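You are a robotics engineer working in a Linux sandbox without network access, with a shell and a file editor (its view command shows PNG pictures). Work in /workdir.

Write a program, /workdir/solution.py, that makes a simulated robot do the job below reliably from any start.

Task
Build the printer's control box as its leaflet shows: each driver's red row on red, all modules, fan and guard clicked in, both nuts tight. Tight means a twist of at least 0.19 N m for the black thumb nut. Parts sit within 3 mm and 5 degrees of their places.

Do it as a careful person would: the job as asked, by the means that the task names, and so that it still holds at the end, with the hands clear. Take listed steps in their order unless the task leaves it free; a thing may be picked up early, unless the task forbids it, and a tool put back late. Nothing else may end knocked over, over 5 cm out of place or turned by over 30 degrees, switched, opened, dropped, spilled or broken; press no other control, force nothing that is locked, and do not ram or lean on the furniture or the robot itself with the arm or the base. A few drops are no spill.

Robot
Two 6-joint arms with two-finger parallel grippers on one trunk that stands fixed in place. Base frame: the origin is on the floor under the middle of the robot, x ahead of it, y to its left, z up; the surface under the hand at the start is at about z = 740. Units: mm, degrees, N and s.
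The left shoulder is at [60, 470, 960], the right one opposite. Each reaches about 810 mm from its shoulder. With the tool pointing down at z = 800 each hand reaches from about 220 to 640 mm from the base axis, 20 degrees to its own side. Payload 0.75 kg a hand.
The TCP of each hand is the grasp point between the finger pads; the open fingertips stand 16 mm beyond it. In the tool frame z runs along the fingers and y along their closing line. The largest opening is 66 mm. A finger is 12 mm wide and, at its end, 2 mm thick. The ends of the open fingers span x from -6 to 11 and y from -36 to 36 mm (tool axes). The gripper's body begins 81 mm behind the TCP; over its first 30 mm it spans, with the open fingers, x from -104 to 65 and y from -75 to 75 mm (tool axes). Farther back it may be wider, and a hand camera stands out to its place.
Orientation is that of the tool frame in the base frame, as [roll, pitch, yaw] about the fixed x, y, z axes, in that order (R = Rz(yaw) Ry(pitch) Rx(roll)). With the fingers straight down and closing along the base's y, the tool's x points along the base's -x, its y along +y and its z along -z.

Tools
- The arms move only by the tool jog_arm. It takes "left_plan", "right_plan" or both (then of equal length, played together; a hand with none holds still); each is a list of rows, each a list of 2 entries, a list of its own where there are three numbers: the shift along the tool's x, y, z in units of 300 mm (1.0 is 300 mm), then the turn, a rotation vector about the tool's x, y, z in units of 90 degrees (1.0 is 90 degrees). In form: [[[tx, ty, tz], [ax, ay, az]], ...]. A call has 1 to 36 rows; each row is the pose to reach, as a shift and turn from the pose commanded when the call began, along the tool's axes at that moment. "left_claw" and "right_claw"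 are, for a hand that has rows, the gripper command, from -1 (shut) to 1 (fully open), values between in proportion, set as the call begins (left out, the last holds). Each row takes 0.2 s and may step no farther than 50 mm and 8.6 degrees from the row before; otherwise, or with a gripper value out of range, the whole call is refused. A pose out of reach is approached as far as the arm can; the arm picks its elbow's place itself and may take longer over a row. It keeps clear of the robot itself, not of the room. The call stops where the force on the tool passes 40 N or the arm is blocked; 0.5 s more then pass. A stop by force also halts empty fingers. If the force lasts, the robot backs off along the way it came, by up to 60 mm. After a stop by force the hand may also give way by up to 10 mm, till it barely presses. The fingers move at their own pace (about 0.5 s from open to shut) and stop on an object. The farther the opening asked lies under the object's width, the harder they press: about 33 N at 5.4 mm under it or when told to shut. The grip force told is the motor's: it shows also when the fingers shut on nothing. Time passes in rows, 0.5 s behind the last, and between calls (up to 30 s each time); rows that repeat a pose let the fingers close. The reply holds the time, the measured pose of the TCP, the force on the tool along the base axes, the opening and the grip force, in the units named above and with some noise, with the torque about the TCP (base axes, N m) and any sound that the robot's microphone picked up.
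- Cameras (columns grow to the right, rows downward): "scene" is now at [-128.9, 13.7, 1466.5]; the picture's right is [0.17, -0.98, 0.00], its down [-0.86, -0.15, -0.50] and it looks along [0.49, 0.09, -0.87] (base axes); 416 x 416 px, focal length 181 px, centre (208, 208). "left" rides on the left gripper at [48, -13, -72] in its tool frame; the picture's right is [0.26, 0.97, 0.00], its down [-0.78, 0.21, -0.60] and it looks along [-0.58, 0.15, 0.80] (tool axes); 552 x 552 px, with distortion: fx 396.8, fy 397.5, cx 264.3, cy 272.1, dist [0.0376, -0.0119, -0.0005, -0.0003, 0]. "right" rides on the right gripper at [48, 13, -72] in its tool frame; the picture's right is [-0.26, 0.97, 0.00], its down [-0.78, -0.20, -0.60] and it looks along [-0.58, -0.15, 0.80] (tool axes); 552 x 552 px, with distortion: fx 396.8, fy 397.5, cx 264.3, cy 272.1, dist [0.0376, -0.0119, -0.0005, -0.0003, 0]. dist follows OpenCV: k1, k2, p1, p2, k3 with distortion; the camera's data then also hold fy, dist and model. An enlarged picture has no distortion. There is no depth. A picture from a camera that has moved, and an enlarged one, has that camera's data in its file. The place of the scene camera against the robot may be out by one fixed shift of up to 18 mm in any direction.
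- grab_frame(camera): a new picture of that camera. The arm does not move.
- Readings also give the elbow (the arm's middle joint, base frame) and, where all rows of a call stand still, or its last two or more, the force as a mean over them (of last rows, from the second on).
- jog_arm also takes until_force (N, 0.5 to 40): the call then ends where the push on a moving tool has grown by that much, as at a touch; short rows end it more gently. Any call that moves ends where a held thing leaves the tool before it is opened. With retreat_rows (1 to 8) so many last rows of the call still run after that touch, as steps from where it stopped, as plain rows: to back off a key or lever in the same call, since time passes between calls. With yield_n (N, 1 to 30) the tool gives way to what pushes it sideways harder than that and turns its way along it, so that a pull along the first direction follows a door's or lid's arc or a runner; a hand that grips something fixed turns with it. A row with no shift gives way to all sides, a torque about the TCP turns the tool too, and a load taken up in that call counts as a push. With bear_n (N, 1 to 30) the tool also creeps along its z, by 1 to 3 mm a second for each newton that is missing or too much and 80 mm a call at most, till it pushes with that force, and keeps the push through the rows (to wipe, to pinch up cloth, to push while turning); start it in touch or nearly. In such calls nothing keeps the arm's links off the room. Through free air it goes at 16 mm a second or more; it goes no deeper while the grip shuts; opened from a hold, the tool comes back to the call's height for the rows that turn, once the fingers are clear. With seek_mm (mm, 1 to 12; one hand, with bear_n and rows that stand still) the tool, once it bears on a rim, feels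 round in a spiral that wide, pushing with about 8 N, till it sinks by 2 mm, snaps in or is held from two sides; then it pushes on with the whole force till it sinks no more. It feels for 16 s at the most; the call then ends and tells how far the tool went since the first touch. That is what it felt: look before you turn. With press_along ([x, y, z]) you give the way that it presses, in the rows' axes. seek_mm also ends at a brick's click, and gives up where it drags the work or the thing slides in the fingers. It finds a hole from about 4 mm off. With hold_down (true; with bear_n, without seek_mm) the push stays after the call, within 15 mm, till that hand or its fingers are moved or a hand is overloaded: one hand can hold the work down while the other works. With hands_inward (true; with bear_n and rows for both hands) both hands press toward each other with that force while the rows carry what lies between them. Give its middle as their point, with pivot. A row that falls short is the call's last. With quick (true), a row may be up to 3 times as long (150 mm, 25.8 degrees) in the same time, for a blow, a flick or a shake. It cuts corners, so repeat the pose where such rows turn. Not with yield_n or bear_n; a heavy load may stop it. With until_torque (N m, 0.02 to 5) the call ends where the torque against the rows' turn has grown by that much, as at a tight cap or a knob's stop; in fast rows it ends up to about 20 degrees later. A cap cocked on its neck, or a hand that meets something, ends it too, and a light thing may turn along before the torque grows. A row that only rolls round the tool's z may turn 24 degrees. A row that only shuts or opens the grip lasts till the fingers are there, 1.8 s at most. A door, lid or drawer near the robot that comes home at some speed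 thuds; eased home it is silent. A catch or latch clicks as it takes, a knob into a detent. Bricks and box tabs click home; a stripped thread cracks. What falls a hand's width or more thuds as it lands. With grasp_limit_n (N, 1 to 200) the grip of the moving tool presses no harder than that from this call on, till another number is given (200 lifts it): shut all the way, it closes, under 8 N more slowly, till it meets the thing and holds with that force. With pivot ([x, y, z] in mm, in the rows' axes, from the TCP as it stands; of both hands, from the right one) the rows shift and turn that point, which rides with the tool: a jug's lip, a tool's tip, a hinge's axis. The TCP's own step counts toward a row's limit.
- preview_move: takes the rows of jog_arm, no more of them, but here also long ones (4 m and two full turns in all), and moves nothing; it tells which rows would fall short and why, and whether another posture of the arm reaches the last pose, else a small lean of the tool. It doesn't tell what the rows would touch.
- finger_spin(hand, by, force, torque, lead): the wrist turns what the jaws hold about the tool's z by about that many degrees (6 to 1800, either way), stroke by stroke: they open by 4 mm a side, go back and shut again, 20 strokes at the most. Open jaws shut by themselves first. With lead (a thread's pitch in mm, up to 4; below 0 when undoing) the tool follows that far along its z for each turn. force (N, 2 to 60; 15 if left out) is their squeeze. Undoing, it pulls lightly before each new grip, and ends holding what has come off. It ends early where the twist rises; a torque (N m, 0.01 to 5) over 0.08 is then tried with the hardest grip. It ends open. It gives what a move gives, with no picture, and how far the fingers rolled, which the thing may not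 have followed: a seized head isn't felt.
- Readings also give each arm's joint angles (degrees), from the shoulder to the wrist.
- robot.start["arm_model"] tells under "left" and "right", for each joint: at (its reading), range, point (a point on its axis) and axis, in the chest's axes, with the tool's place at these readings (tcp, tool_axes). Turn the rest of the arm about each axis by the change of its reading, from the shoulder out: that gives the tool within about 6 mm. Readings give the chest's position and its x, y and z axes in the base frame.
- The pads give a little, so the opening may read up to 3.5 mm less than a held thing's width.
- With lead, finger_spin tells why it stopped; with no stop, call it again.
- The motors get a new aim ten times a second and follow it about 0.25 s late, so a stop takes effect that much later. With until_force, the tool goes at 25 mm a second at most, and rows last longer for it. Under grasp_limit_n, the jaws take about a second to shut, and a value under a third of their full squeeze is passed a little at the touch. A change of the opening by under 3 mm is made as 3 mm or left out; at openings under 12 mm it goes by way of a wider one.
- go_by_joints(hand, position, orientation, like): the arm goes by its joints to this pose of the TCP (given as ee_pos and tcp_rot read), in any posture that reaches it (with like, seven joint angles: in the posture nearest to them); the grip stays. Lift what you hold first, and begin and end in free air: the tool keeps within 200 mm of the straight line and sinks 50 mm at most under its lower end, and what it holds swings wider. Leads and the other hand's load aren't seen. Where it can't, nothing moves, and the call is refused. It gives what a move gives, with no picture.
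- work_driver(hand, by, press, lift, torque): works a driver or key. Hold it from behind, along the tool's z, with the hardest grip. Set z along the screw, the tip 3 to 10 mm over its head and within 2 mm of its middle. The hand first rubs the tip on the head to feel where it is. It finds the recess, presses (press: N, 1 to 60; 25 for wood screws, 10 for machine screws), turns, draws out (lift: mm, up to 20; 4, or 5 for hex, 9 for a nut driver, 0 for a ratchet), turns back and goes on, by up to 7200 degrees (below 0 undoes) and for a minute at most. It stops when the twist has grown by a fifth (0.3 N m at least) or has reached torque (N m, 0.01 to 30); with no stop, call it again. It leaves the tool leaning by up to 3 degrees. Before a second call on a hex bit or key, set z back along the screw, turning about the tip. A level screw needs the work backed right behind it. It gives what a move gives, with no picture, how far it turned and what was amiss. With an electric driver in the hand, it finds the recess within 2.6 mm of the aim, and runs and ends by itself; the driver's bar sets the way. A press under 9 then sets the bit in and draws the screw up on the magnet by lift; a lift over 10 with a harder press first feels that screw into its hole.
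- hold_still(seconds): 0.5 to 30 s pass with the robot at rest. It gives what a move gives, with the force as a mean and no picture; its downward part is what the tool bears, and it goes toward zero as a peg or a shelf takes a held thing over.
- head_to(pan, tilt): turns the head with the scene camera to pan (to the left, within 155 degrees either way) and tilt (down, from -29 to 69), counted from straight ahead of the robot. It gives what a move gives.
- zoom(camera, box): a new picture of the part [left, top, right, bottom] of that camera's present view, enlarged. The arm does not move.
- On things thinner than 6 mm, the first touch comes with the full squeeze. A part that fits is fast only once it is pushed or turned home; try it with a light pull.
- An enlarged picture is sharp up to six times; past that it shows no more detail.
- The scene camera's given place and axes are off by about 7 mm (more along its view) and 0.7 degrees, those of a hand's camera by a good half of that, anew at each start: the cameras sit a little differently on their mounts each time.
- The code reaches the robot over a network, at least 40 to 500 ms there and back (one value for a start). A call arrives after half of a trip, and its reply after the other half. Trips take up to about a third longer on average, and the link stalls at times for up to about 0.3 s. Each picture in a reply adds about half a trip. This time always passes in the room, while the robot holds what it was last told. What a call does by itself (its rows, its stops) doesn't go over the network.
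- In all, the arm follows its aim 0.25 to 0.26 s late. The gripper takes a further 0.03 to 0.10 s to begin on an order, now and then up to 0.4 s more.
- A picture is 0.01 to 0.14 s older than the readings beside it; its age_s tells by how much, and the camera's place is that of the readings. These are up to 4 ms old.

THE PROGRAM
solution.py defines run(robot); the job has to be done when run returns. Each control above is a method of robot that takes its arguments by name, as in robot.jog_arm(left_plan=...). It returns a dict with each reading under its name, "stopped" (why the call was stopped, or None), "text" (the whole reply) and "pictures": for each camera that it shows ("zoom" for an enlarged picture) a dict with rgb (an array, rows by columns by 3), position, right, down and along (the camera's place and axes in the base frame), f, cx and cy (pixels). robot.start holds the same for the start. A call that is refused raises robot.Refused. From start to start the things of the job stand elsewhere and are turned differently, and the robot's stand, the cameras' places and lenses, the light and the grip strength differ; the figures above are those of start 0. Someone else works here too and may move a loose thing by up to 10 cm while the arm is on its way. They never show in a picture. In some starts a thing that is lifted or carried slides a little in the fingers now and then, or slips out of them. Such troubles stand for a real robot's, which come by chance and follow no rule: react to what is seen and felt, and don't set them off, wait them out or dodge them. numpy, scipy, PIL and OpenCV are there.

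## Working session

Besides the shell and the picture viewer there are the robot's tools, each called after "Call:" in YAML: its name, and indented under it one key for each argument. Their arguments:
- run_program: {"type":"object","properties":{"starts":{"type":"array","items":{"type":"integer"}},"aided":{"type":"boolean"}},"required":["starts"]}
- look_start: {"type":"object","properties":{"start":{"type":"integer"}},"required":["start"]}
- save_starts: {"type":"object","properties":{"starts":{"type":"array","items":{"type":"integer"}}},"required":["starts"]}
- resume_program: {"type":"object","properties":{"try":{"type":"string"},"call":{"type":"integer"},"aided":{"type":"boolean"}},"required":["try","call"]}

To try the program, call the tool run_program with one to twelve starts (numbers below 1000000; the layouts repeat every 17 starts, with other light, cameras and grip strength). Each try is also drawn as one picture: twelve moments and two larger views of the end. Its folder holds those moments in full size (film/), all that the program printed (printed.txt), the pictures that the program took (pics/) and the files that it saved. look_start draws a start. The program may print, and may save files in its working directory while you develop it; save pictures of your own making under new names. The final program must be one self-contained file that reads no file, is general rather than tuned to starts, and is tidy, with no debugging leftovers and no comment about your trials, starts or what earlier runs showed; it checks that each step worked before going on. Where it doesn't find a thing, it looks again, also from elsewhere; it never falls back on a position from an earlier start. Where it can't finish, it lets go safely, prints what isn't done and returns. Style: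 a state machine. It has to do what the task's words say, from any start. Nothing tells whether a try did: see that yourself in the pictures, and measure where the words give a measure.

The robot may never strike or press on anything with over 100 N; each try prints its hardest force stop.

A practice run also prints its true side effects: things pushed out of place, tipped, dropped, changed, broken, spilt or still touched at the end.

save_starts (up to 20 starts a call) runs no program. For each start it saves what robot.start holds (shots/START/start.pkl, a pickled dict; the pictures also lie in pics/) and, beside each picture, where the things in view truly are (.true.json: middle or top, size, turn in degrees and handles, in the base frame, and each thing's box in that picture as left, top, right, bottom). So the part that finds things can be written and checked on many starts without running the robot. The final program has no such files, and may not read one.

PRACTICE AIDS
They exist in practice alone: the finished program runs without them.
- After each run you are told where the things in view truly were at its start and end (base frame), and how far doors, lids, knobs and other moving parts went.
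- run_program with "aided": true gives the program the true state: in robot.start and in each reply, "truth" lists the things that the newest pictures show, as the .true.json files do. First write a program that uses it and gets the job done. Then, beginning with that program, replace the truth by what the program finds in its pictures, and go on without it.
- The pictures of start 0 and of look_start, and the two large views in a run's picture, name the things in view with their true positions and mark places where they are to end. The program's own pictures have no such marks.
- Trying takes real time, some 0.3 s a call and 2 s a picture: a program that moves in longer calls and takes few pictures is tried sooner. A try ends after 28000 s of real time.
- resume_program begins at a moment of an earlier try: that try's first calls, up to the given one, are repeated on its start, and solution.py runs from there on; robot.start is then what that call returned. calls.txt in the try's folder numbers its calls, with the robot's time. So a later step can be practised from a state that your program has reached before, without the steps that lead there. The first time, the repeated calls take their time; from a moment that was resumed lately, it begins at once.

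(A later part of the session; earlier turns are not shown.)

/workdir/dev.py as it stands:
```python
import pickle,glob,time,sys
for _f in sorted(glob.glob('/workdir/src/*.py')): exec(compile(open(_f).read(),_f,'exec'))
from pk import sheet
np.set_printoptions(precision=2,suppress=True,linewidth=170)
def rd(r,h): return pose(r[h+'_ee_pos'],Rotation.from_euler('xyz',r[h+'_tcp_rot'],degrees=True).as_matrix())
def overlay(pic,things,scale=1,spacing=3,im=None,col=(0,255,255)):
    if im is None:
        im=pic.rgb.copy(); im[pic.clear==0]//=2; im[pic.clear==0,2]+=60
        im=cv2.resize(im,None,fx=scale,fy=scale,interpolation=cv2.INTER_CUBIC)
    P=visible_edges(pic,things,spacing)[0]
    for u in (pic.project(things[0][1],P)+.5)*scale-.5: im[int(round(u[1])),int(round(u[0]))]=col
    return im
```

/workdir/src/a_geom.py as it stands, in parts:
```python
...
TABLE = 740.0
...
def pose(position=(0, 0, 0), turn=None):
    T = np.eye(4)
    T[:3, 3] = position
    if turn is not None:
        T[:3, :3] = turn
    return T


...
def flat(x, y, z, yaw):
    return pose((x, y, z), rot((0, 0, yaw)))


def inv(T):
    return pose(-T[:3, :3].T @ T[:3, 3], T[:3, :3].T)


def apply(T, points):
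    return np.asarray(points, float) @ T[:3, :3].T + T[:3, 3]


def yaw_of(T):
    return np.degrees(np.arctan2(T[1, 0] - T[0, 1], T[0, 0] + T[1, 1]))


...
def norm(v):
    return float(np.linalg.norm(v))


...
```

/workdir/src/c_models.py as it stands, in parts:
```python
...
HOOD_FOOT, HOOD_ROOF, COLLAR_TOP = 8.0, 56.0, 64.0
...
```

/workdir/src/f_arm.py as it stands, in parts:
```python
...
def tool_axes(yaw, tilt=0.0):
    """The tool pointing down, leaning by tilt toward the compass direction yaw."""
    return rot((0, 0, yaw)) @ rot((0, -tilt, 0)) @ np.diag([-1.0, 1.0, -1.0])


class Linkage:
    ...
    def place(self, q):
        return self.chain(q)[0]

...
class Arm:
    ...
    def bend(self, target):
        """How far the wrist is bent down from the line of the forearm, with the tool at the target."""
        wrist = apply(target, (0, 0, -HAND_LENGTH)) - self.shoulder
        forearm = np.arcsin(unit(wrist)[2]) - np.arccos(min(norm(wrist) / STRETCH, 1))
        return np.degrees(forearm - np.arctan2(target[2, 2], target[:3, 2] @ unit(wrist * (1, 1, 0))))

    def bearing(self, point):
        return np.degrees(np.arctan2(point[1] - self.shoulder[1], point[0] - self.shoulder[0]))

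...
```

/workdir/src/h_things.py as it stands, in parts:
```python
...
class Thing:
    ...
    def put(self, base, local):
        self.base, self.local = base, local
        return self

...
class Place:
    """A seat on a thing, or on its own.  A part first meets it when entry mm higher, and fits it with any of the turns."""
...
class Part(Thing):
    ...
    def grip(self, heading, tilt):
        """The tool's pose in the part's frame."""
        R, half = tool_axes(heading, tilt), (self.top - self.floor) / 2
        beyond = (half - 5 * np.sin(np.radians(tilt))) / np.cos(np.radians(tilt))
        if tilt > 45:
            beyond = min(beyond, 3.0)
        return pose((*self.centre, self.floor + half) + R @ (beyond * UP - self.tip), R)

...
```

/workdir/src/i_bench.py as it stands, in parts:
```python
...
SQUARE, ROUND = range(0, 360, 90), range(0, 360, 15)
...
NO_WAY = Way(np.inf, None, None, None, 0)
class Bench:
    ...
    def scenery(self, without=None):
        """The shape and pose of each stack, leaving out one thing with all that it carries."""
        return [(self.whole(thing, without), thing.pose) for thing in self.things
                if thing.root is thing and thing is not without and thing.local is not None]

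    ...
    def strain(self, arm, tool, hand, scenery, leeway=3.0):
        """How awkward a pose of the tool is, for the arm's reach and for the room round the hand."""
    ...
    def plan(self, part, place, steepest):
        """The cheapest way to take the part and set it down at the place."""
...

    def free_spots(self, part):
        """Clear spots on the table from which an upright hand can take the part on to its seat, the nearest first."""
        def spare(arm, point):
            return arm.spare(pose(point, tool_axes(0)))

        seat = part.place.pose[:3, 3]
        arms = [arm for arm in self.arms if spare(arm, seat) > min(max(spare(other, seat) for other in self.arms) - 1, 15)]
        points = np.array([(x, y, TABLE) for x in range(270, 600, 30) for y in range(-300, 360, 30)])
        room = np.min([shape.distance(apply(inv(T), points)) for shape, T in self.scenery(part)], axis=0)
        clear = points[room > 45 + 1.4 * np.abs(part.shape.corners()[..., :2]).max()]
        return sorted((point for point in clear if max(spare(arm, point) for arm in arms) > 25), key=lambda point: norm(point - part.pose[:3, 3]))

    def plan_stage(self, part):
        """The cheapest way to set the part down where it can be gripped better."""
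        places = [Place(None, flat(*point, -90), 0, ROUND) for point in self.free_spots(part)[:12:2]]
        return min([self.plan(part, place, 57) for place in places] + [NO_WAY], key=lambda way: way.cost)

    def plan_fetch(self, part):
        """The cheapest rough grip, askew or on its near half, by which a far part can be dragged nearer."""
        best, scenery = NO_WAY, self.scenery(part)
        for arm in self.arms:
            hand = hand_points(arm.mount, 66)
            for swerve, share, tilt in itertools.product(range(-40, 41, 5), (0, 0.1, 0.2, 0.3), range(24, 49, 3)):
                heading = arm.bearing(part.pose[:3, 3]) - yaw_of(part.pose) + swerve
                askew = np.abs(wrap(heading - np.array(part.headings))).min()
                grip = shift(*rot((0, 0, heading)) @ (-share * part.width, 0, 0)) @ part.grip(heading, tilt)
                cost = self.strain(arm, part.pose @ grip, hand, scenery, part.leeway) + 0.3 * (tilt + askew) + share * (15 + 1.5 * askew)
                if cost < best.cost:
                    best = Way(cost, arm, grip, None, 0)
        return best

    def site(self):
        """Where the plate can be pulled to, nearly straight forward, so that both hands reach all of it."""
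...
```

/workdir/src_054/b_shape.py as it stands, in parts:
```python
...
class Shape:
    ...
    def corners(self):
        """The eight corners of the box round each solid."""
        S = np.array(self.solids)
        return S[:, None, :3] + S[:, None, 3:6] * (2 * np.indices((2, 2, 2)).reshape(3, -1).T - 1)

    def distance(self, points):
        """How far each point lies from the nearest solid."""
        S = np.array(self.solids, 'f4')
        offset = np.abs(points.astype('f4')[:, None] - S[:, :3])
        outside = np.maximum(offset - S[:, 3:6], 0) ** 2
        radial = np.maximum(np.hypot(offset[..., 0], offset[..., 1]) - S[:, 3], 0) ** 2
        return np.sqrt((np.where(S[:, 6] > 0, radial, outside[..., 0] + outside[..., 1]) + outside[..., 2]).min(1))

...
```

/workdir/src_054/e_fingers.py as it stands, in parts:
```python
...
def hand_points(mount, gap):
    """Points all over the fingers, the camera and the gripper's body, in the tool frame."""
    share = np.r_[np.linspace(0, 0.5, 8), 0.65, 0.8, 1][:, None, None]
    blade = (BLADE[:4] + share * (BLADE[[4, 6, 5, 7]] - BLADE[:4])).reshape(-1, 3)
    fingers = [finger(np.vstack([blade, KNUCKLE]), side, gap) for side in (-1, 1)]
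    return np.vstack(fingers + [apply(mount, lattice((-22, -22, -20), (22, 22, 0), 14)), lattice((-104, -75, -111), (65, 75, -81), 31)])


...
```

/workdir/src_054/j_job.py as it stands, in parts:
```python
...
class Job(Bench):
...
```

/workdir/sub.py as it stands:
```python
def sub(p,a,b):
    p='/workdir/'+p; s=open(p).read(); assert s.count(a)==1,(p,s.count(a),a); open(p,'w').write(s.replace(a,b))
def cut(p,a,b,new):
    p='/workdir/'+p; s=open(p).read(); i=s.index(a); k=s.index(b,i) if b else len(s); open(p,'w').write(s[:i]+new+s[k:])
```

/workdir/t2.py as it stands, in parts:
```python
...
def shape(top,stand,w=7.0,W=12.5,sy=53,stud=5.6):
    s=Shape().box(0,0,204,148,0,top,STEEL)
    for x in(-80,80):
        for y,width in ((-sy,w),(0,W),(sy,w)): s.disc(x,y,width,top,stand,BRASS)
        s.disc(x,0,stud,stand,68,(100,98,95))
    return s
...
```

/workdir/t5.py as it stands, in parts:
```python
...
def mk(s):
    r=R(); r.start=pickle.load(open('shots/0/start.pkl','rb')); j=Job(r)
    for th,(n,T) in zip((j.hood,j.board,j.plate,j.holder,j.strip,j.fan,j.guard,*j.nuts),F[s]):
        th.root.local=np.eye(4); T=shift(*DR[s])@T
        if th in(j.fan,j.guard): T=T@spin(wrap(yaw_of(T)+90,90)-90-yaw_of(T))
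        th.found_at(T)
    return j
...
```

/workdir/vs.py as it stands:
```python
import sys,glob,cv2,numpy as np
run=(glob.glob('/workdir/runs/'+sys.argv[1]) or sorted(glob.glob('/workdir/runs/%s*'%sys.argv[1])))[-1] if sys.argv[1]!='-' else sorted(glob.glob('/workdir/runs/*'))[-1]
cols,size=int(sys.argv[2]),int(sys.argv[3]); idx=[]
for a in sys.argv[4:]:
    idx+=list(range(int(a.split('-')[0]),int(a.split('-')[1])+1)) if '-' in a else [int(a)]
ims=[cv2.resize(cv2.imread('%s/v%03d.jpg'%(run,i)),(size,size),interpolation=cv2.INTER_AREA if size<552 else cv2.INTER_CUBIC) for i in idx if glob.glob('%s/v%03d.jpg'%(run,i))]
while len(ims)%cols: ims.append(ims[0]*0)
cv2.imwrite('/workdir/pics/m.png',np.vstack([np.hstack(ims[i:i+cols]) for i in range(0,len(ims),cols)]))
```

```bash
cd /workdir && python - <<'E'
from sub import *
cut('src/i_bench.py','    def free_spots(','    def plan_fetch(','''    def free_spots(self, part):
        """Some clear spots near the part from which it can be taken on to its seat: a nut, by an upright hand."""
        def spare(arm, point):
            return arm.spare(pose(point, tool_axes(0)))

        def handy(points):
            points = [point for point in points if max(spare(arm, point) for arm in arms) > (15 if part in self.nuts else -30)]
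            return sorted(points, key=lambda point: norm(point - part.pose[:3, 3]))

        seat = part.place.pose[:3, 3]
        arms = [arm for arm in self.arms if spare(arm, seat) > min(max(spare(other, seat) for other in self.arms) - 1, 15)]
        points = np.array([(x, y, TABLE) for x in range(270, 660, 30) for y in range(-240, 360, 30)])
        room = np.min([shape.distance(apply(inv(T), points)) for shape, T in self.scenery(part)], axis=0)
        roof = apply(self.hood.pose, [(x, y, HOOD_ROOF) for x in (-48, 48) for y in (-42, 42)])
        return handy(points[room > 45 + 1.4 * np.abs(part.shape.corners()[..., :2]).max()])[:12:2] + handy(roof) * (part in self.nuts)

    def plan_stage(self, part):
        """The cheapest way to set the part down where it can be gripped better."""
        places = [Place(None, flat(*point, -90), 0, ROUND) for point in self.free_spots(part) if norm(point - part.pose[:3, 3]) > 25]
        return min([self.plan(part, place, 57) for place in places] + [NO_WAY], key=lambda way: way.cost)

''')
E
for g in "0 1 2 3 4 5 6 7 8" "9 10 11 12 13 14 15 16"; do python t5.py $g > /tmp/t5_${g// /_}.out & done; wait; cat /tmp/t5_*.out | sort -n | sed -E 's/\) r[0-9]+ r[0-9]+ r[0-9]+ r[0-9]+ r[0-9]+ r[0-9]+ r[0-9]+ r[0-9]+ r[0-9]+ r[0-9]+ r[0-9]+ r[0-9]+/)/'
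```

```text
0  l0 (y30 sw9 yaw-84) r30 r30 l9 r15>(336,-13)l0 r15>(336,-13)r0 l42>(540,120)l12 l48Fl42>(540,120)l12 22s
1  l0 (y38 sw3 yaw-80) r30 r42>(480,30)l12 l21 r9>(339,-1)l0 r24>(339,-1)l0 l30 l39Fl30 17s
2  l0 (y31 sw15 yaw-83) r30 r48>(450,-30)r6 l9 r24>(337,-11)l0 r15>(337,-11)r0 l30 l42>(510,60)l21 12s
3  l0 (y58 sw15 yaw-95) r27 r30 l24 r3>(327,7)l0 r18>(327,7)l0 l27 l39>(570,150)l18 15s
4  l0 (y38 sw15 yaw-89) r30 r30 l18 r15>(332,-9)l0 r9>(332,-9)r0 l30 l39Fl30 24s
5  l0 (y59 sw12 yaw-92) r30 r39>(420,30)l3 l12 r30>(249,108)l0 r12>(330,9)l0 l24 l48>(540,90)l18 23s
6  l0 (y52 sw15 yaw-91) r27 r30 l24 r3>(331,3)l0 r21>(331,3)r0 l15 l42>(540,90)l21 18s
7  l0 (y48 sw9 yaw-91) r30 r48>(570,-150)r12 l21 r15>(331,-1)l0 r24>(331,-1)r0 l3 l30 9s
8  l0 (y57 sw0 yaw-85) r30 r48>(540,-90)r15 l12 r30>(327,108)l0 r0 l21 l36>(570,150)l18 5s
9  l0 (y43 sw15 yaw-83) r30 r39>(450,30)l6 l9 r6>(337,0)l0 r27>(242,85)l0 l45>(600,240)l9 l30 26s
10  l0 (y32 sw15 yaw-87) r30 r39>(450,30)l6 l9 r15>(334,-13)l0 r48>(334,-13)r0 l30 l48Fl45>(540,90)l21 20s
11  l0 (y37 sw15 yaw-88) r39>(450,30)l6 r51>(510,-60)r12 l6 r15>(333,-9)l0 r15>(333,-9)r0 l30 l39>(510,90)l12 27s
12  l0 (y47 sw6 yaw-89) r21 r18 l18 r21>(333,0)l0 r39>(330,95)l0 l21 l39Fl30 6s
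13  l0 (y30 sw3 yaw-81) r39>(450,30)l6 r48>(600,-240)r6 l9 r33>(323,84)l0 r18>(339,-10)r0 l30 l45>(540,90)l21 11s
14  l0 (y48 sw15 yaw-88) r30 r48>(510,-60)r12 l6 r3>(333,0)l0 r0 l30 l42Fl30 10s
15  l0 (y87 sw9 yaw-93) r30 r39>(450,30)l6 l9 r6>(329,36)l0 r12>(329,36)l0 l27 l42Fl30 18s
16  l0 (y21 sw15 yaw-85) r30 r39>(510,-60)r12 l12 r12>(335,-23)l0 r9>(335,-23)r0 l24 l30 17s
```

```bash
cd /workdir && cat > t9.py <<'E'
from t5 import *
for s in map(int,sys.argv[1:]):
    j=mk(s)
    for p in j.parts[:-1]:
        p.fitted=True; p.put(p.place.home,p.place.seat)
        if p is j.board: j.plate.local=j.site()
    p=j.guard; p.measured=True; arm=j.left; sc=j.scenery(p); hand=hand_points(arm.mount,p.opening)
    print(s,p.pose[:3,3],yaw_of(p.pose),'bearing',arm.bearing(p.pose[:3,3]),'r',norm((p.pose[:3,3]-arm.shoulder)[:2]))
    for tilt in range(27,58,3):
        print('  ',tilt,[(h,round(arm.spare(p.pose@p.grip(h,tilt))),round(arm.bend(p.pose@p.grip(h,tilt))),round(j.strain(arm,p.pose@p.grip(h,tilt),hand,sc),1)) for h in p.headings if arm.spare(p.pose@p.grip(h,tilt))>-40])
    print([tuple(x[:2]) for x in np.array(j.free_spots(p)).astype(int).tolist()])
E
python t9.py 4 12
```

```text
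4 [599.44  27.78 740.  ] -87.85169257813823 bearing -39.35657272103584 r 697.6608931573405
   27 []
   30 [(90, -37, 66, inf)]
   33 [(90, -32, 64, inf)]
   36 [(90, -28, 61, inf)]
   39 [(0, -38, 62, inf), (90, -25, 57, inf)]
   42 [(0, -36, 60, inf), (90, -22, 48, inf)]
   45 [(0, -35, 57, inf), (90, -20, 42, inf)]
   48 [(0, -35, 54, inf), (90, -19, 37, inf)]
   51 [(0, -35, 49, inf), (90, -18, 32, inf)]
   54 [(0, -36, 43, inf), (90, -19, 27, inf)]
   57 [(0, -38, 38, inf), (90, -20, 22, inf)]
[(540, 90), (510, 90), (480, 30), (570, 150), (480, -30), (540, 150)]
12 [637.35  75.46 740.  ] -74.35836661414844 bearing -34.36071849266939 r 699.3923820431598
   27 []
   30 [(0, -37, 66, inf)]
   33 [(0, -32, 63, inf)]
   36 [(0, -28, 60, inf)]
   39 [(0, -24, 54, inf)]
   42 [(0, -21, 46, inf)]
   45 [(0, -19, 40, inf)]
   48 [(0, -17, 35, inf)]
   51 [(0, -17, 30, inf)]
   54 [(0, -17, 25, inf)]
   57 [(0, -18, 20, inf)]
[(540, 90), (540, 120), (540, 150), (510, 90), (510, 120), (540, 180)]
```

```bash
cd /workdir && cat > nomod.txt <<'E'
_b=Job.begin
def begin(self):
    r=_b(self)
    for m in self.modules: m.fitted=True
    return r
Job.begin=begin
E
./B - "$(cat nomod.txt)"
```

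```text
(no output)
```

Call:
run_program:
  starts: [17,28,27]

```text
start 17: the program ran to its end; ended at 1020 s after 481 calls; force stops 0; side effects: none; picture: runs/056_start17/film.png
truly, at the start (base frame, mm): steel base plate middle [487.0, 72.0, 775.0], turned -87.0 degrees; main board middle [472.0, 343.0, 766.0], turned -94.0 degrees; vented hood middle [635.0, 305.0, 772.0], turned -86.0 degrees; spacer sleeve middle [614.0, -47.0, 766.0], turned 107.0 degrees; motor driver middle [478.0, -81.0, 761.0], turned -69.0 degrees; motor driver middle [492.0, -118.0, 761.0], turned -69.0 degrees; motor driver middle [507.0, -155.0, 761.0], turned -69.0 degrees; motor driver middle [521.0, -193.0, 761.0], turned -69.0 degrees; motor driver middle [478.0, -209.0, 761.0], turned -69.0 degrees; radio module middle [435.0, -97.0, 757.0], turned -69.0 degrees; heat sink middle [449.0, -135.0, 758.0], turned -69.0 degrees; heater relay middle [464.0, -172.0, 759.0], turned -69.0 degrees; terminal block middle [392.0, -114.0, 759.0], turned -69.0 degrees; terminal block middle [406.0, -151.0, 759.0], turned -69.0 degrees; red blade fuse middle [421.0, -188.0, 760.0], turned -69.0 degrees; yellow blade fuse middle [435.0, -226.0, 760.0], turned -69.0 degrees
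truly, at the end (base frame, mm): steel base plate middle [308.0, 47.0, 775.0], turned -88.0 degrees; main board middle [308.0, 47.0, 770.0], turned -88.0 degrees; vented hood middle [309.0, 48.0, 780.0], turned -88.0 degrees; spacer sleeve middle [312.0, -33.0, 780.0], turned -179.0 degrees; motor driver middle [478.0, -81.0, 761.0], turned -69.0 degrees; motor driver middle [492.0, -118.0, 761.0], turned -69.0 degrees; motor driver middle [507.0, -155.0, 761.0], turned -69.0 degrees; motor driver middle [521.0, -193.0, 761.0], turned -69.0 degrees; motor driver middle [478.0, -209.0, 761.0], turned -69.0 degrees; radio module middle [435.0, -97.0, 757.0], turned -69.0 degrees; heat sink middle [449.0, -135.0, 758.0], turned -69.0 degrees; heater relay middle [464.0, -172.0, 759.0], turned -69.0 degrees; terminal block middle [392.0, -114.0, 759.0], turned -69.0 degrees; terminal block middle [406.0, -151.0, 759.0], turned -69.0 degrees; red blade fuse middle [421.0, -188.0, 760.0], turned -69.0 degrees; yellow blade fuse middle [435.0, -226.0, 760.0], turned -69.0 degrees
HOPELESS c468 search left nut: loop

start 28: the program ran to its end; ended at 777 s after 426 calls; force stops 0; side effects: cb sleeve1 is still touched; picture: runs/056_start28/film.png
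truly, at the start (base frame, mm): steel base plate middle [465.0, 71.0, 775.0], turned -94.0 degrees; main board middle [347.0, 300.0, 766.0], turned -107.0 degrees; vented hood middle [631.0, 330.0, 772.0], turned -89.0 degrees; spacer sleeve middle [674.0, -55.0, 766.0], turned 65.0 degrees; spacer sleeve middle [653.0, -102.0, 766.0], turned 65.0 degrees; motor driver middle [514.0, -150.0, 761.0], turned -112.0 degrees; motor driver middle [498.0, -187.0, 761.0], turned -112.0 degrees; motor driver middle [483.0, -224.0, 761.0], turned -112.0 degrees; motor driver middle [468.0, -261.0, 761.0], turned -112.0 degrees; motor driver middle [426.0, -243.0, 761.0], turned -112.0 degrees; radio module middle [471.0, -132.0, 757.0], turned -112.0 degrees; heat sink middle [456.0, -169.0, 758.0], turned -112.0 degrees; heater relay middle [441.0, -206.0, 759.0], turned -112.0 degrees; terminal block middle [428.0, -115.0, 759.0], turned -112.0 degrees; terminal block middle [413.0, -152.0, 759.0], turned -112.0 degrees; red blade fuse middle [398.0, -189.0, 760.0], turned -112.0 degrees
truly, at the end (base frame, mm): steel base plate middle [309.0, 46.0, 775.0], turned -87.0 degrees; main board middle [308.0, 45.0, 770.0], turned -87.0 degrees; vented hood middle [631.0, 330.0, 772.0], turned -89.0 degrees; spacer sleeve middle [221.0, -522.0, 1065.0], turned 69.0 degrees; motor driver middle [514.0, -150.0, 761.0], turned -112.0 degrees; motor driver middle [498.0, -187.0, 761.0], turned -112.0 degrees; motor driver middle [483.0, -224.0, 761.0], turned -112.0 degrees; motor driver middle [468.0, -261.0, 761.0], turned -112.0 degrees; motor driver middle [426.0, -243.0, 761.0], turned -112.0 degrees; radio module middle [471.0, -132.0, 757.0], turned -112.0 degrees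; heat sink middle [456.0, -169.0, 758.0], turned -112.0 degrees; heater relay middle [441.0, -206.0, 759.0], turned -112.0 degrees; terminal block middle [428.0, -115.0, 759.0], turned -112.0 degrees; terminal block middle [413.0, -152.0, 759.0], turned -112.0 degrees; red blade fuse middle [398.0, -189.0, 760.0], turned -112.0 degrees; cooling fan middle [633.0, 162.0, 750.0], turned -77.0 degrees
c190 lower right sleeve: the right sleeve is not in the fingers
c208 lower right sleeve: the right sleeve is not in the fingers
c226 lower right sleeve: the right sleeve is not in the fingers
c244 lower right sleeve: the right sleeve is not in the fingers
c264 lower right sleeve: the right sleeve is not in the fingers
c282 lower right sleeve: the right sleeve is not in the fingers
c300 lower right sleeve: the right sleeve is not in the fingers
c318 lower right sleeve: the right sleeve is not in the fingers
c346 lower right sleeve: the right sleeve is not in the fingers
HOPELESS c414 enter right sleeve: loop

start 27: the program ran to its end; ended at 699 s after 290 calls; force stops 0; side effects: none; picture: runs/056_start27/film.png
truly, at the start (base frame, mm): steel base plate middle [479.0, 74.0, 775.0], turned -93.0 degrees; main board middle [391.0, 338.0, 766.0], turned -61.0 degrees; vented hood middle [642.0, 315.0, 772.0], turned -90.0 degrees; spacer sleeve middle [605.0, -36.0, 766.0], turned 101.0 degrees; motor driver middle [472.0, -103.0, 761.0], turned -72.0 degrees; motor driver middle [485.0, -141.0, 761.0], turned -72.0 degrees; motor driver middle [497.0, -179.0, 761.0], turned -72.0 degrees; motor driver middle [509.0, -217.0, 761.0], turned -72.0 degrees; motor driver middle [466.0, -231.0, 761.0], turned -72.0 degrees; radio module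 middle [429.0, -117.0, 757.0], turned -72.0 degrees; heat sink middle [441.0, -155.0, 758.0], turned -72.0 degrees; heater relay middle [453.0, -193.0, 759.0], turned -72.0 degrees; terminal block middle [385.0, -131.0, 759.0], turned -72.0 degrees; terminal block middle [397.0, -169.0, 759.0], turned -72.0 degrees; red blade fuse middle [410.0, -207.0, 760.0], turned -72.0 degrees; yellow blade fuse middle [422.0, -245.0, 760.0], turned -72.0 degrees
truly, at the end (base frame, mm): steel base plate middle [309.0, 46.0, 775.0], turned -87.0 degrees; main board middle [310.0, 46.0, 770.0], turned -87.0 degrees; vented hood middle [310.0, 46.0, 780.0], turned -87.0 degrees; spacer sleeve middle [314.0, -34.0, 780.0], turned 176.0 degrees; motor driver middle [472.0, -103.0, 761.0], turned -72.0 degrees; motor driver middle [485.0, -141.0, 761.0], turned -72.0 degrees; motor driver middle [497.0, -179.0, 761.0], turned -72.0 degrees; motor driver middle [509.0, -217.0, 761.0], turned -72.0 degrees; motor driver middle [466.0, -231.0, 761.0], turned -72.0 degrees; radio module middle [429.0, -117.0, 757.0], turned -72.0 degrees; heat sink middle [441.0, -155.0, 758.0], turned -72.0 degrees; heater relay middle [453.0, -193.0, 759.0], turned -72.0 degrees; terminal block middle [385.0, -131.0, 759.0], turned -72.0 degrees; terminal block middle [397.0, -169.0, 759.0], turned -72.0 degrees; red blade fuse middle [410.0, -207.0, 760.0], turned -72.0 degrees; yellow blade fuse middle [422.0, -245.0, 760.0], turned -72.0 degrees
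HOPELESS c278 choose left nut: the left nut is out of reach
```

```bash
cd /workdir; ./S 056_start17; ./L 056_start17 | awk '/approach left nut/{f=1} f' | head -120 | cut -c1-200
```

```text
main board l tilt 0  | c90 m[-1.4 0.2 -0.1] BACK c98 m[-0.0 -0.2 -0.5] w[-1.8 -1.0 44.7] => 0.7 [-0.0 0.0 0.0 -0.0 0.0 -0.0]
left sleeve r tilt 30  | c129 m[-1.7 -0.9 -0.1] BACK c137 m[0.0 0.3 1.3] w[1.6 -0.5 44.3] => 0.8 [0.5 0.3 0.5 0.4 -0.1 -0]
right sleeve r tilt 30  | c167 m[-0.8 0.6 0.4] w[1.1 -0.4 45.7] => 0.4 [-0.1 0.0 0.3 -0.1 1.0 0]
hood l tilt 9  | c200 m[0.7 0.7 0.4] BACK c208 m[-0.1 -0.6 0.7] w[-1.2 -0.1 6.0] => 0.5 [-0.0 -0.0 0.0 -0.0 0.0 -0.0]
left nut r tilt 15 stage  | c236 m[-0.1 0.8 0.0]
left nut l tilt 3 stage  | c258 m[-0.3 -0.2 0.3]
left nut l tilt 0  | c280 m[-0.3 -0.3 -0.7] w[0.0 0.8 6.3] SEARCH SEARCH SEARCH SEARCH SEARCH SEARCH SEARCH SEARCH SEARCH SEARCH SEARCH SEARCH SEARCH {TROUBLE HOPELESS loop}
-- approach left nut r tilt 15 stage 
 c220 r move err [-0.43 0.26 -0.68 0.29 0.1 0.06] F[4 2 5] gap 39.8/0
 v71 c221 look doubt 20 share 0.58 moved [1.62 1.08 -2.05 -0.28 0.11 -0.02] 0.6s
 c222 r move err [-1.12 -1.13 -1.19 0.21 0.29 -0.07] F[-17 -7 3] gap 39.8/0
 v72 c223 look doubt 3 share 0.52 moved [0.07 -0.02 -1.57 -0.14 0.26 -0] 0.4s
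-- grasp left nut 
 c224 r slide [3.92 6.72 -9.32] F[-23 -9 3] gap 39.8/0
 c225 r slide [-0.38 0.07 -8.7] F[-3 -1 5] gap 39.8/0
 c226 r slide [-0.08 1.33 -8.53] F[-18 -8 5] gap 39.9/0
 c227 r rest F[-15 -7 0] gap 24.3/33
 c228 r move err [-0.19 -0.8 -1.89 -0.4 0.6 0.04] F[2 1 -7] gap 24.3/33
 v73 c229 look_in_hand doubt 2 share 0.64 moved [-1.63 -0.4 -0.98 -0.12 -0.21 0.07] 0.5s
-- carry left nut 
 c230 r move err [1.49 2.26 1.06 0.52 -1.35 0.05] proud [-2.44 1.94 50.87] F[2 2 4] gap 24.3/33
== state offer at call 230
-- offer left nut 
 c231 r move err [-2.14 1.43 0.63 -0.14 0.48 0.08] proud [10.06 -1.18 22.29] F[-9 -14 1] gap 24.3/33
 v74 c232 look_in_hand doubt 2 share 0.68 moved [0.05 0.01 -0.08 0.02 -0.05 -0.01] 0.5s
 c233 r slide [1.83 3.87 -11.66] proud [5.47 -0.01 10.22] F[-8 -13 2] gap 24.3/33
 c234 r slide [0.31 2.35 -5.52] proud [3.76 0.51 5.2] F[-8 -14 2] gap 24.3/33
 c235 r slide [-0.37 2.3 -3.7] proud [1.33 0.14 0.29] F[-8 -14 3] gap 24.3/33
 c236 r slide [-0.09 0.81 -0.59] proud [0.83 0.14 -0.32] F[-9 -13 2] gap 24.3/32
 c236 r close_in miss [-0.14 0.83 0.02] askew [-0.06 0.48 0.2] proud [0.83 0.14 -0.32] F[-9 -13 2] gap 24.3/32
-- lower left nut 
 c237 r slide [-0 -0 -2.5] proud [0.62 0.31 -2.02] F[-8 -13 3] gap 24.3/33
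-- release left nut 
 c238 r rest proud [-0.07 0.92 -1.79] F[0 1 -2] gap 24.3/34
 c239 r claw 39.4 proud [-0.06 0.92 -1.69] F[-0 1 -1] gap 39.3/0
 c240 r move err [0.35 -1.13 -1.87 -0.04 -0.07 -0.36] F[-0 -2 -7] gap 39.3/0
== state choose at call 240
-- choose left nut @619s
 c241 r move err [-2.09 0.14 -0.76 0.36 0.14 -0.33] F[-4 2 -8] gap 39.3/0
== state approach at call 241
-- approach left nut l tilt 3 stage 
 c242 l move err [0.15 -0.15 -1.46 0.16 0.01 0.12] F[-10 16 -2] gap 39.4/0
 v75 c243 look doubt 20 share 0.65 moved [0.18 -1.09 -1.74 0.12 0.15 0] 0.6s
 c244 l move err [-0.12 0.06 -0.68 0.19 0.21 -0.19] F[-8 14 2] gap 39.4/0
 v76 c245 look doubt 3 share 0.59 moved [0.22 -0.38 -1.69 0.12 0.13 0] 0.4s
-- grasp left nut 
 c246 l slide [-0.28 -7.34 -10.28] F[-8 15 2] gap 39.4/0
 c247 l slide [-0.5 -2.62 -8.45] F[-8 14 2] gap 39.4/0
 c248 l slide [0.35 -2.33 -6.49] F[-7 13 1] gap 39.4/0
 c249 l rest F[3 -4 -2] gap 24.8/33
 c250 l move err [0.24 -0.22 2.62 -0.23 -0.18 0.01] F[-0 1 -7] gap 24.8/33
 v77 c251 look_in_hand doubt 2 share 0.51 moved [0.52 0.3 0.05 0.26 -0.22 -0.03] 0.6s
-- carry left nut 
 c252 l move err [-0.07 3.14 -3.3 0.05 0.18 0.35] proud [-3.16 -0.13 46.4] F[3 -3 4] gap 24.8/34
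== state offer at call 252
-- offer left nut 
 c253 l move err [0.59 -0.56 0.76 0.02 -0.1 0.06] proud [-9.98 -0.55 22.46] F[-10 9 4] gap 24.8/33
 v78 c254 look_in_hand doubt 2 share 0.60 moved [0.65 0.29 -0.08 0.2 0 -0.02] 0.5s
 c255 l slide [0 -4.32 -11.88] proud [-5.76 0.3 10.53] F[-8 8 4] gap 24.8/33
 c256 l slide [-0.62 -2.89 -5.83] proud [-3.51 -0.94 6.16] F[-9 10 4] gap 24.8/33
 c257 l slide [0.79 -2.17 -4.66] proud [-0.88 -0.09 1.07] F[-9 9 4] gap 24.8/33
 c258 l slide [0.04 -0.4 -1.37] proud [-0.25 0.33 -0.61] F[-11 10 4] gap 24.8/33
 c258 l close_in miss [-0.33 -0.25 0.31] askew [0.23 0.03 -0.01] proud [-0.25 0.33 -0.61] F[-11 10 4] gap 24.8/33
-- lower left nut 
 c259 l slide [-0 -0 -2.5] proud [0.48 1.06 -1.4] F[-8 7 5] gap 24.8/33
-- release left nut 
 c260 l rest proud [0.26 1.17 -1.41] F[-2 1 -2] gap 24.8/33
 c261 l claw 39.4 proud [-0.56 1.78 -1.32] F[8 -8 -2] gap 39.8/0
 c262 l move err [1.01 -1.3 3 -0.13 -0.16 -0.14] F[-0 0 -7] gap 39.8/0
== state choose at call 262
-- choose left nut @694s
== state approach at call 262
-- approach left nut l tilt 0 
 c263 l move err [1 1.79 -2.26 0.02 -0 0.48] F[2 -2 4] gap 39.8/0
 v79 c264 look doubt 20 share 0.60 moved [-1.19 0.65 -1.96 -0.02 0.02 0] 0.6s
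 c265 l move err [-0.29 0.27 -0.75 0.22 0.2 0.04] F[-10 10 3] gap 39.8/0
 v80 c266 look doubt 3 share 0.51 moved [-0.12 0.27 -1.45 0 -0.02 -0] 0.4s
-- grasp left nut 
 c267 l slide [0.95 -6.28 -9.74] F[-10 10 4] gap 39.8/0
 c268 l slide [0.48 -3.38 -9.69] F[-10 9 4] gap 39.8/0
 c269 l slide [0.23 -1.08 -5.05] F[-10 10 5] gap 39.8/0
 c270 l rest F[4 -4 -2] gap 24.3/33
 c271 l move err [0.17 -0.11 1.81 -0.13 -0.14 0.02] F[-0 0 -7] gap 24.3/33
 v81 c272 look_in_hand doubt 2 share 0.58 moved [-0.52 0.25 -0.37 0.08 0.02 -0] 0.4s
-- carry left nut 
 c273 l move err [-0.8 0.23 -1.61 0.28 -0.07 0.22] proud [-20.32 -0.42 74.13] F[9 -10 -2] gap 24.3/33
 v82 c274 look_in_hand doubt 2 share 0.46 moved [-0.68 0.28 -0.23 0.01 -0.04 -0] 0.7s
 v83 c274 look_in_hand doubt 3 share 0.44 moved [0.32 0.25 -0.21 -1.14 1.04 0.12] 0.7s
 v84 c274 look_in_hand doubt 8 share 0.44 moved [0.32 0.25 -0.21 -1.14 1.04 0.12] 0.8s
 v85 c274 look doubt 10 share 0.88 moved [-0.05 -0.73 -0.27 -0.45 -0.06 0.06] 0.7s
== state offer at call 274
-- offer left nut 
 c275 l move err [-0.15 -1.88 -1.12 -0.1 0.02 -0.22] proud [-10.2 0.1 26.66] F[-3 6 2] gap 24.3/33
 v86 c276 look_in_hand doubt 2 share 0.44 moved [-0.74 0.29 -0.17 -0.02 -0.12 0] 0.8s
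 v87 c276 look doubt 2 share 0.82 moved [0.32 0.95 -0.9 -0.24 0.13 -0.04] 0.0s
 c277 l slide [0.72 -2.98 -10.13] proud [-6.77 -1 18.31] F[-5 8 3] gap 24.3/33
 c278 l slide [1.15 -3.45 -7.58] proud [-4.54 -0.19 10.82] F[-5 8 2] gap 24.3/34
 c279 l slide [0.3 -2.99 -3.3] proud [-1.53 -0.29 7.24] F[-5 9 2] gap 24.3/33
 c280 l slide [0.33 -0.97 -1.53] proud [-0.29 0.4 6.46] F[-6 9 4] gap 24.3/33
 c280 l close_in miss [-0.39 -0.3 -0.76] askew [-0.39 -0.36 -0.12] proud [-0.29 0.4 6.46] F[-6 9 4] gap 24.3/33
== state screw at call 280
-- screw left nut 
 c281 l slide [-0 -0 -1] proud [0.25 0.71 6.47] F[-4 8 6] gap 24.3/33
 c282 l wiggle 4 proud [0.03 0.83 6.36] F[-0 -0 7] gap 24.3/33
-- spin_down left nut 
 c283 l roll 145.32078438102468 proud [1.56 2.22 6.33] q -150.1 twist 0.06 F[4 -7 9] gap 24.3/33
== state regrip at call 283
-- regrip left nut 
 c284 l rest proud [1.56 2.12 6.33] F[4 -7 -1] gap 24.3/33
 c285 l claw 52 proud [1.04 2.44 6.41] F[4 -4 -4] gap 52.4/0
 c286 l roll -300.1208470306199 q 149.9 twist -0.02 F[3 -5 -2] gap 52.4/0
-- retake left nut 
 c287 l move err [-0.63 0.92 1.51 0.07 0.14 0.16] F[-6 8 2] gap 52.4/0
 v88 c288 look doubt 4 share 0.32 moved [2.82 -1.4 3.27 0.32 0.57 0.05] 0.4s
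 v89 c288 look doubt 20 share 0.16 moved [12.76 -1.13 -1.53 -0.06 0.01 2.38] 0.3s
== state search at call 288
-- search left nut 
 c290 l move err [1.72 0.88 -0.97 -0.12 0.03 -0.13] F[-4 -2 -6] gap 52.4/0
 <291 grab_frame> taken
-- retake left nut 
 c301 l move err [-0.63 -1.51 -0.35 -0.21 -0.01 -0.56] F[-6 10 -1] gap 52.4/0
 c302 l move err [-0.38 0.09 0.8 -0.04 -0.1 0.21] F[-6 9 2] gap 52.4/0
 v90 c303 look doubt 4 share 0.32 moved [0.34 2.22 0.3 0.16 -0.23 -0.39] 0.5s
 v91 c303 look doubt 20 share 0.15 moved [10.62 1.19 -1.74 -0.2 -0.1 0.29] 0.6s
== state search at call 303
-- search left nut 
 c305 l move err [0.61 -0.28 -0.5 -0.05 0.24 0.06] F[-4 -2 -6] gap 52.4/0
```

```bash
cd /workdir && python vs.py 056_start17 3 520 85 87 88 89 90 91
```

```text
(no output)
```

View /workdir/pics/m.png

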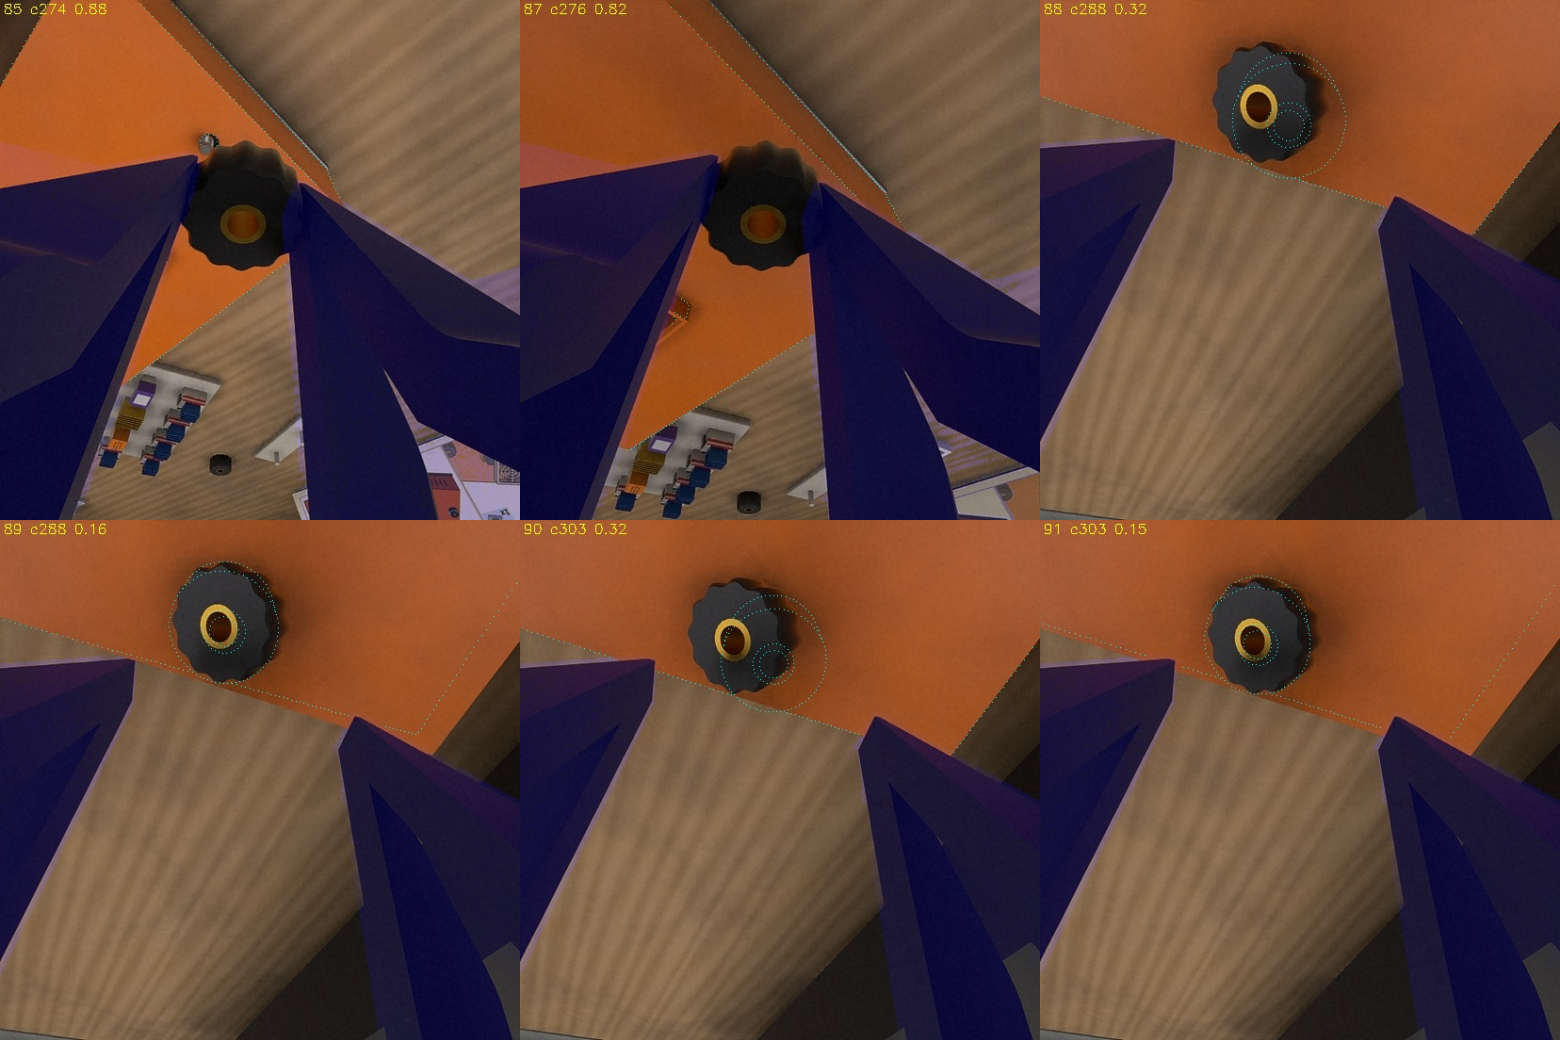

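```bash
cd /workdir && for r in $(grep -l "spin_down" runs/*/log.txt); do echo "## $r"; ./L $(basename $(dirname $r)) | grep -B1 -A9 "^== state screw" | grep -E "close_in|wiggle|roll|slide|rest" | cut -c1-170; done 2>/dev/null | head -70; ./L 055_start1 | awk '/^-- screw left/{f=1} f' | grep -E "roll|look|close_in" | head -40 | cut -c1-170
```

```text
## runs/049_start4/log.txt
 c645 l slide [-0 -0 -1] proud [0.16 0.97 4.49] F[4 -1 6] gap 24.6/33
 c646 l wiggle 4 proud [0.16 1.1 4.39] F[-1 1 7] gap 24.6/33
 c647 l roll 157.55527515533504 proud [-0.01 -1.37 3.61] q -149.1 twist 0.06 F[-6 7 9] gap 24.6/33
 c648 l rest proud [-0.24 -1.53 3.93] F[-2 4 -6] gap 24.6/32
 c650 l roll -299.08726168323244 q 149.9 twist 0.05 F[5 -5 -1] gap 39.6/0
## runs/050_start4/log.txt
 c777 l close_in miss [-1.29 0.27 -0.67] askew [-0.03 0.44 -0.07] proud [0.23 1.31 6.37] F[6 -8 2] gap 24.8/34
 c778 l slide [-0 -0 -1] proud [0.26 1.31 5.25] F[9 -16 5] gap 24.8/33
 c779 l wiggle 4 proud [0.34 1.38 4.93] F[-4 8 10] gap 24.8/33
 c780 l roll 153.22591399119207 proud [-0.82 -1.06 3.66] q -149.6 twist 0.02 F[-3 5 13] gap 24.8/33
 c781 l rest proud [-1.1 -1.12 3.9] F[-1 4 -1] gap 24.8/33
 c783 l roll -299.74289454250584 q 149.7 twist -0.06 F[-2 2 -0] gap 39.8/0
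## runs/055_start0/log.txt
 c247 l close_in miss [-0.39 -0.64 0.13] askew [0.14 0.37 0.37] proud [-0.62 0.43 5.58] F[-5 9 2] gap 24.8/33
 c248 l slide [-0 -0 -1] proud [0.09 -0.1 5.49] F[-4 7 3] gap 24.8/33
 c249 l wiggle 4 proud [0.49 0.57 3.93] F[1 -2 4] gap 24.1/33
 c250 l roll 146.28318624912913 proud [0.4 0.08 3.6] q -149.6 twist 0.02 F[3 -4 8] gap 24.1/33
 c251 l rest proud [0.42 -0.1 3.52] F[5 -7 2] gap 24.1/33
 c376 r close_in miss [0.44 0.42 0.02] askew [0.16 -0.33 -0.07] proud [0.36 -0.49 5.68] F[-8 -16 3] gap 24.4/33
 c377 r slide [-0 -0 -1] proud [0.61 0.62 4.11] F[-6 -14 2] gap 24.5/33
 c378 r wiggle 4 proud [0.62 0.75 4.03] F[0 0 9] gap 24.5/33
 c379 r roll 158.0504267138201 proud [2.93 -0.18 3.32] q 149.8 twist 0.02 F[-4 -10 13] gap 24.3/33
 c380 r rest proud [3.16 -0.19 3.43] F[8 14 3] gap 24.3/33
## runs/055_start1/log.txt
 c245 l close_in miss [-0.23 -0.94 -0.12] askew [-0.12 -0.38 0.8] proud [-0.89 0.37 5.82] F[-6 10 3] gap 24.5/33
 c246 l slide [-0 -0 -1] proud [-0.53 0.73 5.52] F[-5 9 3] gap 24.5/33
 c247 l wiggle 4 proud [-1.07 0.61 4.29] F[-6 8 4] gap 24.2/33
 c248 l roll 153.01808785560348 proud [1.76 2.05 3.79] q -149.0 twist 0.13 F[4 -6 8] gap 24.2/33
 c249 l rest proud [1.73 2.06 3.89] F[4 -8 4] gap 24.2/33
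 c390 r close_in miss [-0.17 -0.09 0.32] askew [0.17 -0.2 0] proud [-0.05 0.18 5.38] F[-8 -15 2] gap 24.2/33
 c391 r slide [-0 -0 -1] proud [-0.45 0.38 5.37] F[-3 -8 4] gap 24.2/33
 c392 r wiggle 4 proud [0.17 0.14 3.72] F[-2 -4 4] gap 24.2/33
 c393 r roll 145.52586153728765 proud [2.12 -0.82 2.92] q 149.6 twist 0.02 F[-7 -17 6] gap 24.2/33
 c394 r rest proud [2.32 -1.06 3.13] F[-6 -11 -8] gap 24.2/33
## runs/056_start17/log.txt
 c280 l close_in miss [-0.39 -0.3 -0.76] askew [-0.39 -0.36 -0.12] proud [-0.29 0.4 6.46] F[-6 9 4] gap 24.3/33
 c281 l slide [-0 -0 -1] proud [0.25 0.71 6.47] F[-4 8 6] gap 24.3/33
 c282 l wiggle 4 proud [0.03 0.83 6.36] F[-0 -0 7] gap 24.3/33
 c283 l roll 145.32078438102468 proud [1.56 2.22 6.33] q -150.1 twist 0.06 F[4 -7 9] gap 24.3/33
 c284 l rest proud [1.56 2.12 6.33] F[4 -7 -1] gap 24.3/33
 c248 l roll 153.01808785560348 proud [1.76 2.05 3.79] q -149.0 twist 0.13 F[4 -6 8] gap 24.2/33
 c251 l roll -298.9890289001505 q 149.8 twist -0.05 F[-0 -1 -2] gap 52.1/0
 v84 c253 look doubt 5 share 0.60 moved [0.22 1.21 -1.57 0.54 1.01 0.44] 0.4s
 c257 l close_in miss [-1.47 1.5 0.15] askew [-1.05 -1.24 -0.33] F[-2 3 4] gap 52.1/0
 c259 l roll 300.0720280229707 proud [0.75 -0.49 5.14] q -149.9 twist -0.04 F[-5 6 -4] gap 24.2/32
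 c262 l roll -300.08410781603607 q 149.9 twist -0.04 F[-4 5 -1] gap 52.1/0
 v85 c264 look doubt 5 share 0.56 moved [0.11 -0.29 -1.5 0.38 0.76 -0.37] 0.4s
 c268 l close_in miss [0.21 -0.54 -0.26] askew [0 0.1 0.37] F[-4 7 3] gap 52.1/0
 c270 l roll 299.29360324792736 proud [-1.82 -1.08 4.29] q -149.9 twist 0.00 F[-1 -5 -0] gap 24.2/33
 c273 l roll -299.92738205846604 q 150.0 twist 0.05 F[3 -4 -2] gap 52.1/0
 v86 c275 look doubt 5 share 0.55 moved [-0.86 2.14 -1.52 0.42 0.7 0.41] 0.5s
 c279 l close_in miss [-0.52 -1.02 0.78] askew [0.31 -0.22 0.01] F[-6 9 3] gap 52.1/0
 c281 l roll 301.35442615523436 proud [-3.25 1.24 3.26] q -150.2 twist 0.02 F[-3 1 0] gap 24.2/32
 c284 l roll -300.408187458777 q 149.5 twist 0.03 F[2 -3 -0] gap 52.4/0
 v87 c286 look doubt 5 share 0.55 moved [-0.04 3.69 -1.23 0.26 0.76 -0.61] 0.4s
 c290 l close_in miss [0.02 -0 0.05] askew [0.03 -0.02 0.55] F[-6 10 2] gap 52.4/0
 c292 l roll 299.610502646257 proud [-1.01 -1.58 2.52] q -149.6 twist 0.05 F[-3 -0 -3] gap 24.2/33
 c295 l roll -299.5083083044285 q 149.8 twist -0.08 F[-0 -0 -1] gap 52.1/0
 v88 c297 look doubt 5 share 0.57 moved [-0.5 1.23 -1.38 0.4 0.73 0.61] 0.4s
 c301 l close_in miss [-0.12 0.41 -0.03] askew [0.01 -0.4 -0.29] F[-3 6 4] gap 52.1/0
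 c303 l roll 300.7603452001868 proud [-0.13 -1.68 1.94] q -149.4 twist 0.07 F[2 -4 -0] gap 24.2/33
 c306 l roll -299.4500274901775 q 149.9 twist -0.01 F[-2 3 -1] gap 52.1/0
 v89 c308 look doubt 5 share 0.57 moved [-0.87 0.1 -1.39 0.32 0.79 0.38] 0.5s
 c312 l close_in miss [-0.44 -0.24 -0.56] askew [-0 -0.26 -0.37] F[-6 10 2] gap 52.1/0
 c314 l roll 299.4046979391243 proud [-0.92 -1.58 0.96] q -149.6 twist 0.09 F[3 -8 -2] gap 24.2/33
 c317 l roll -299.610347504865 q 149.5 twist -0.02 F[4 -5 -1] gap 52.1/0
 v90 c319 look doubt 5 share 0.59 moved [-0.67 1.35 -1.41 0.43 0.87 0.45] 0.4s
 c323 l close_in miss [-0.7 -0.32 0.08] askew [0.11 -0.24 -0.24] F[-6 9 2] gap 52.1/0
 c325 l roll 300.0271484223658 proud [0.11 -1.58 0.45] q -76.7 twist -0.27 F[-2 3 -0] gap 24.2/33
 c326 l roll 2 proud [0.04 -1.65 0.48] q -76.6 twist 0.09 F[-2 0 0] gap 24.2/33
 c327 l roll 2 proud [0.16 -1.57 0.39] q -77.9 twist 0.33 F[4 -7 4] gap 24.2/32
 c328 l roll 2 proud [0.08 -1.62 0.38] q -80.2 twist 0.31 F[2 -3 3] gap 24.2/33
 c329 l roll 2 proud [0.09 -1.57 0.37] q -81.5 twist 0.42 F[-2 1 -0] gap 24.2/34
 v91 c333 look doubt 6 share 0.68 moved [-1.25 -0.95 -0.74 -0.45 0.55 0.12] 0.6s
 v93 c336 look doubt 20 share 0.60 moved [-1.78 -0.27 -1.75 -0.25 0.35 0.02] 0.6s
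 v94 c338 look doubt 3 share 0.55 moved [0.4 0.09 -1.45 -0.19 0.48 0] 0.4s
 v95 c344 look_in_hand doubt 2 share 0.63 moved [-1.23 -0.33 -0.3 0.01 0.67 -0.01] 0.4s
 v96 c346 look_in_hand doubt 2 share 0.71 moved [-1.15 -0.31 -0.37 0.01 0.71 -0.01] 0.3s
 v97 c346 look doubt 10 share 0.83 moved [0.1 -0.3 -0.68 0.17 0.15 -0.1] 0.4s
 v98 c348 look_in_hand doubt 2 share 0.71 moved [-1.33 -0.39 -0.18 0.13 0.36 -0.12] 0.5s
```

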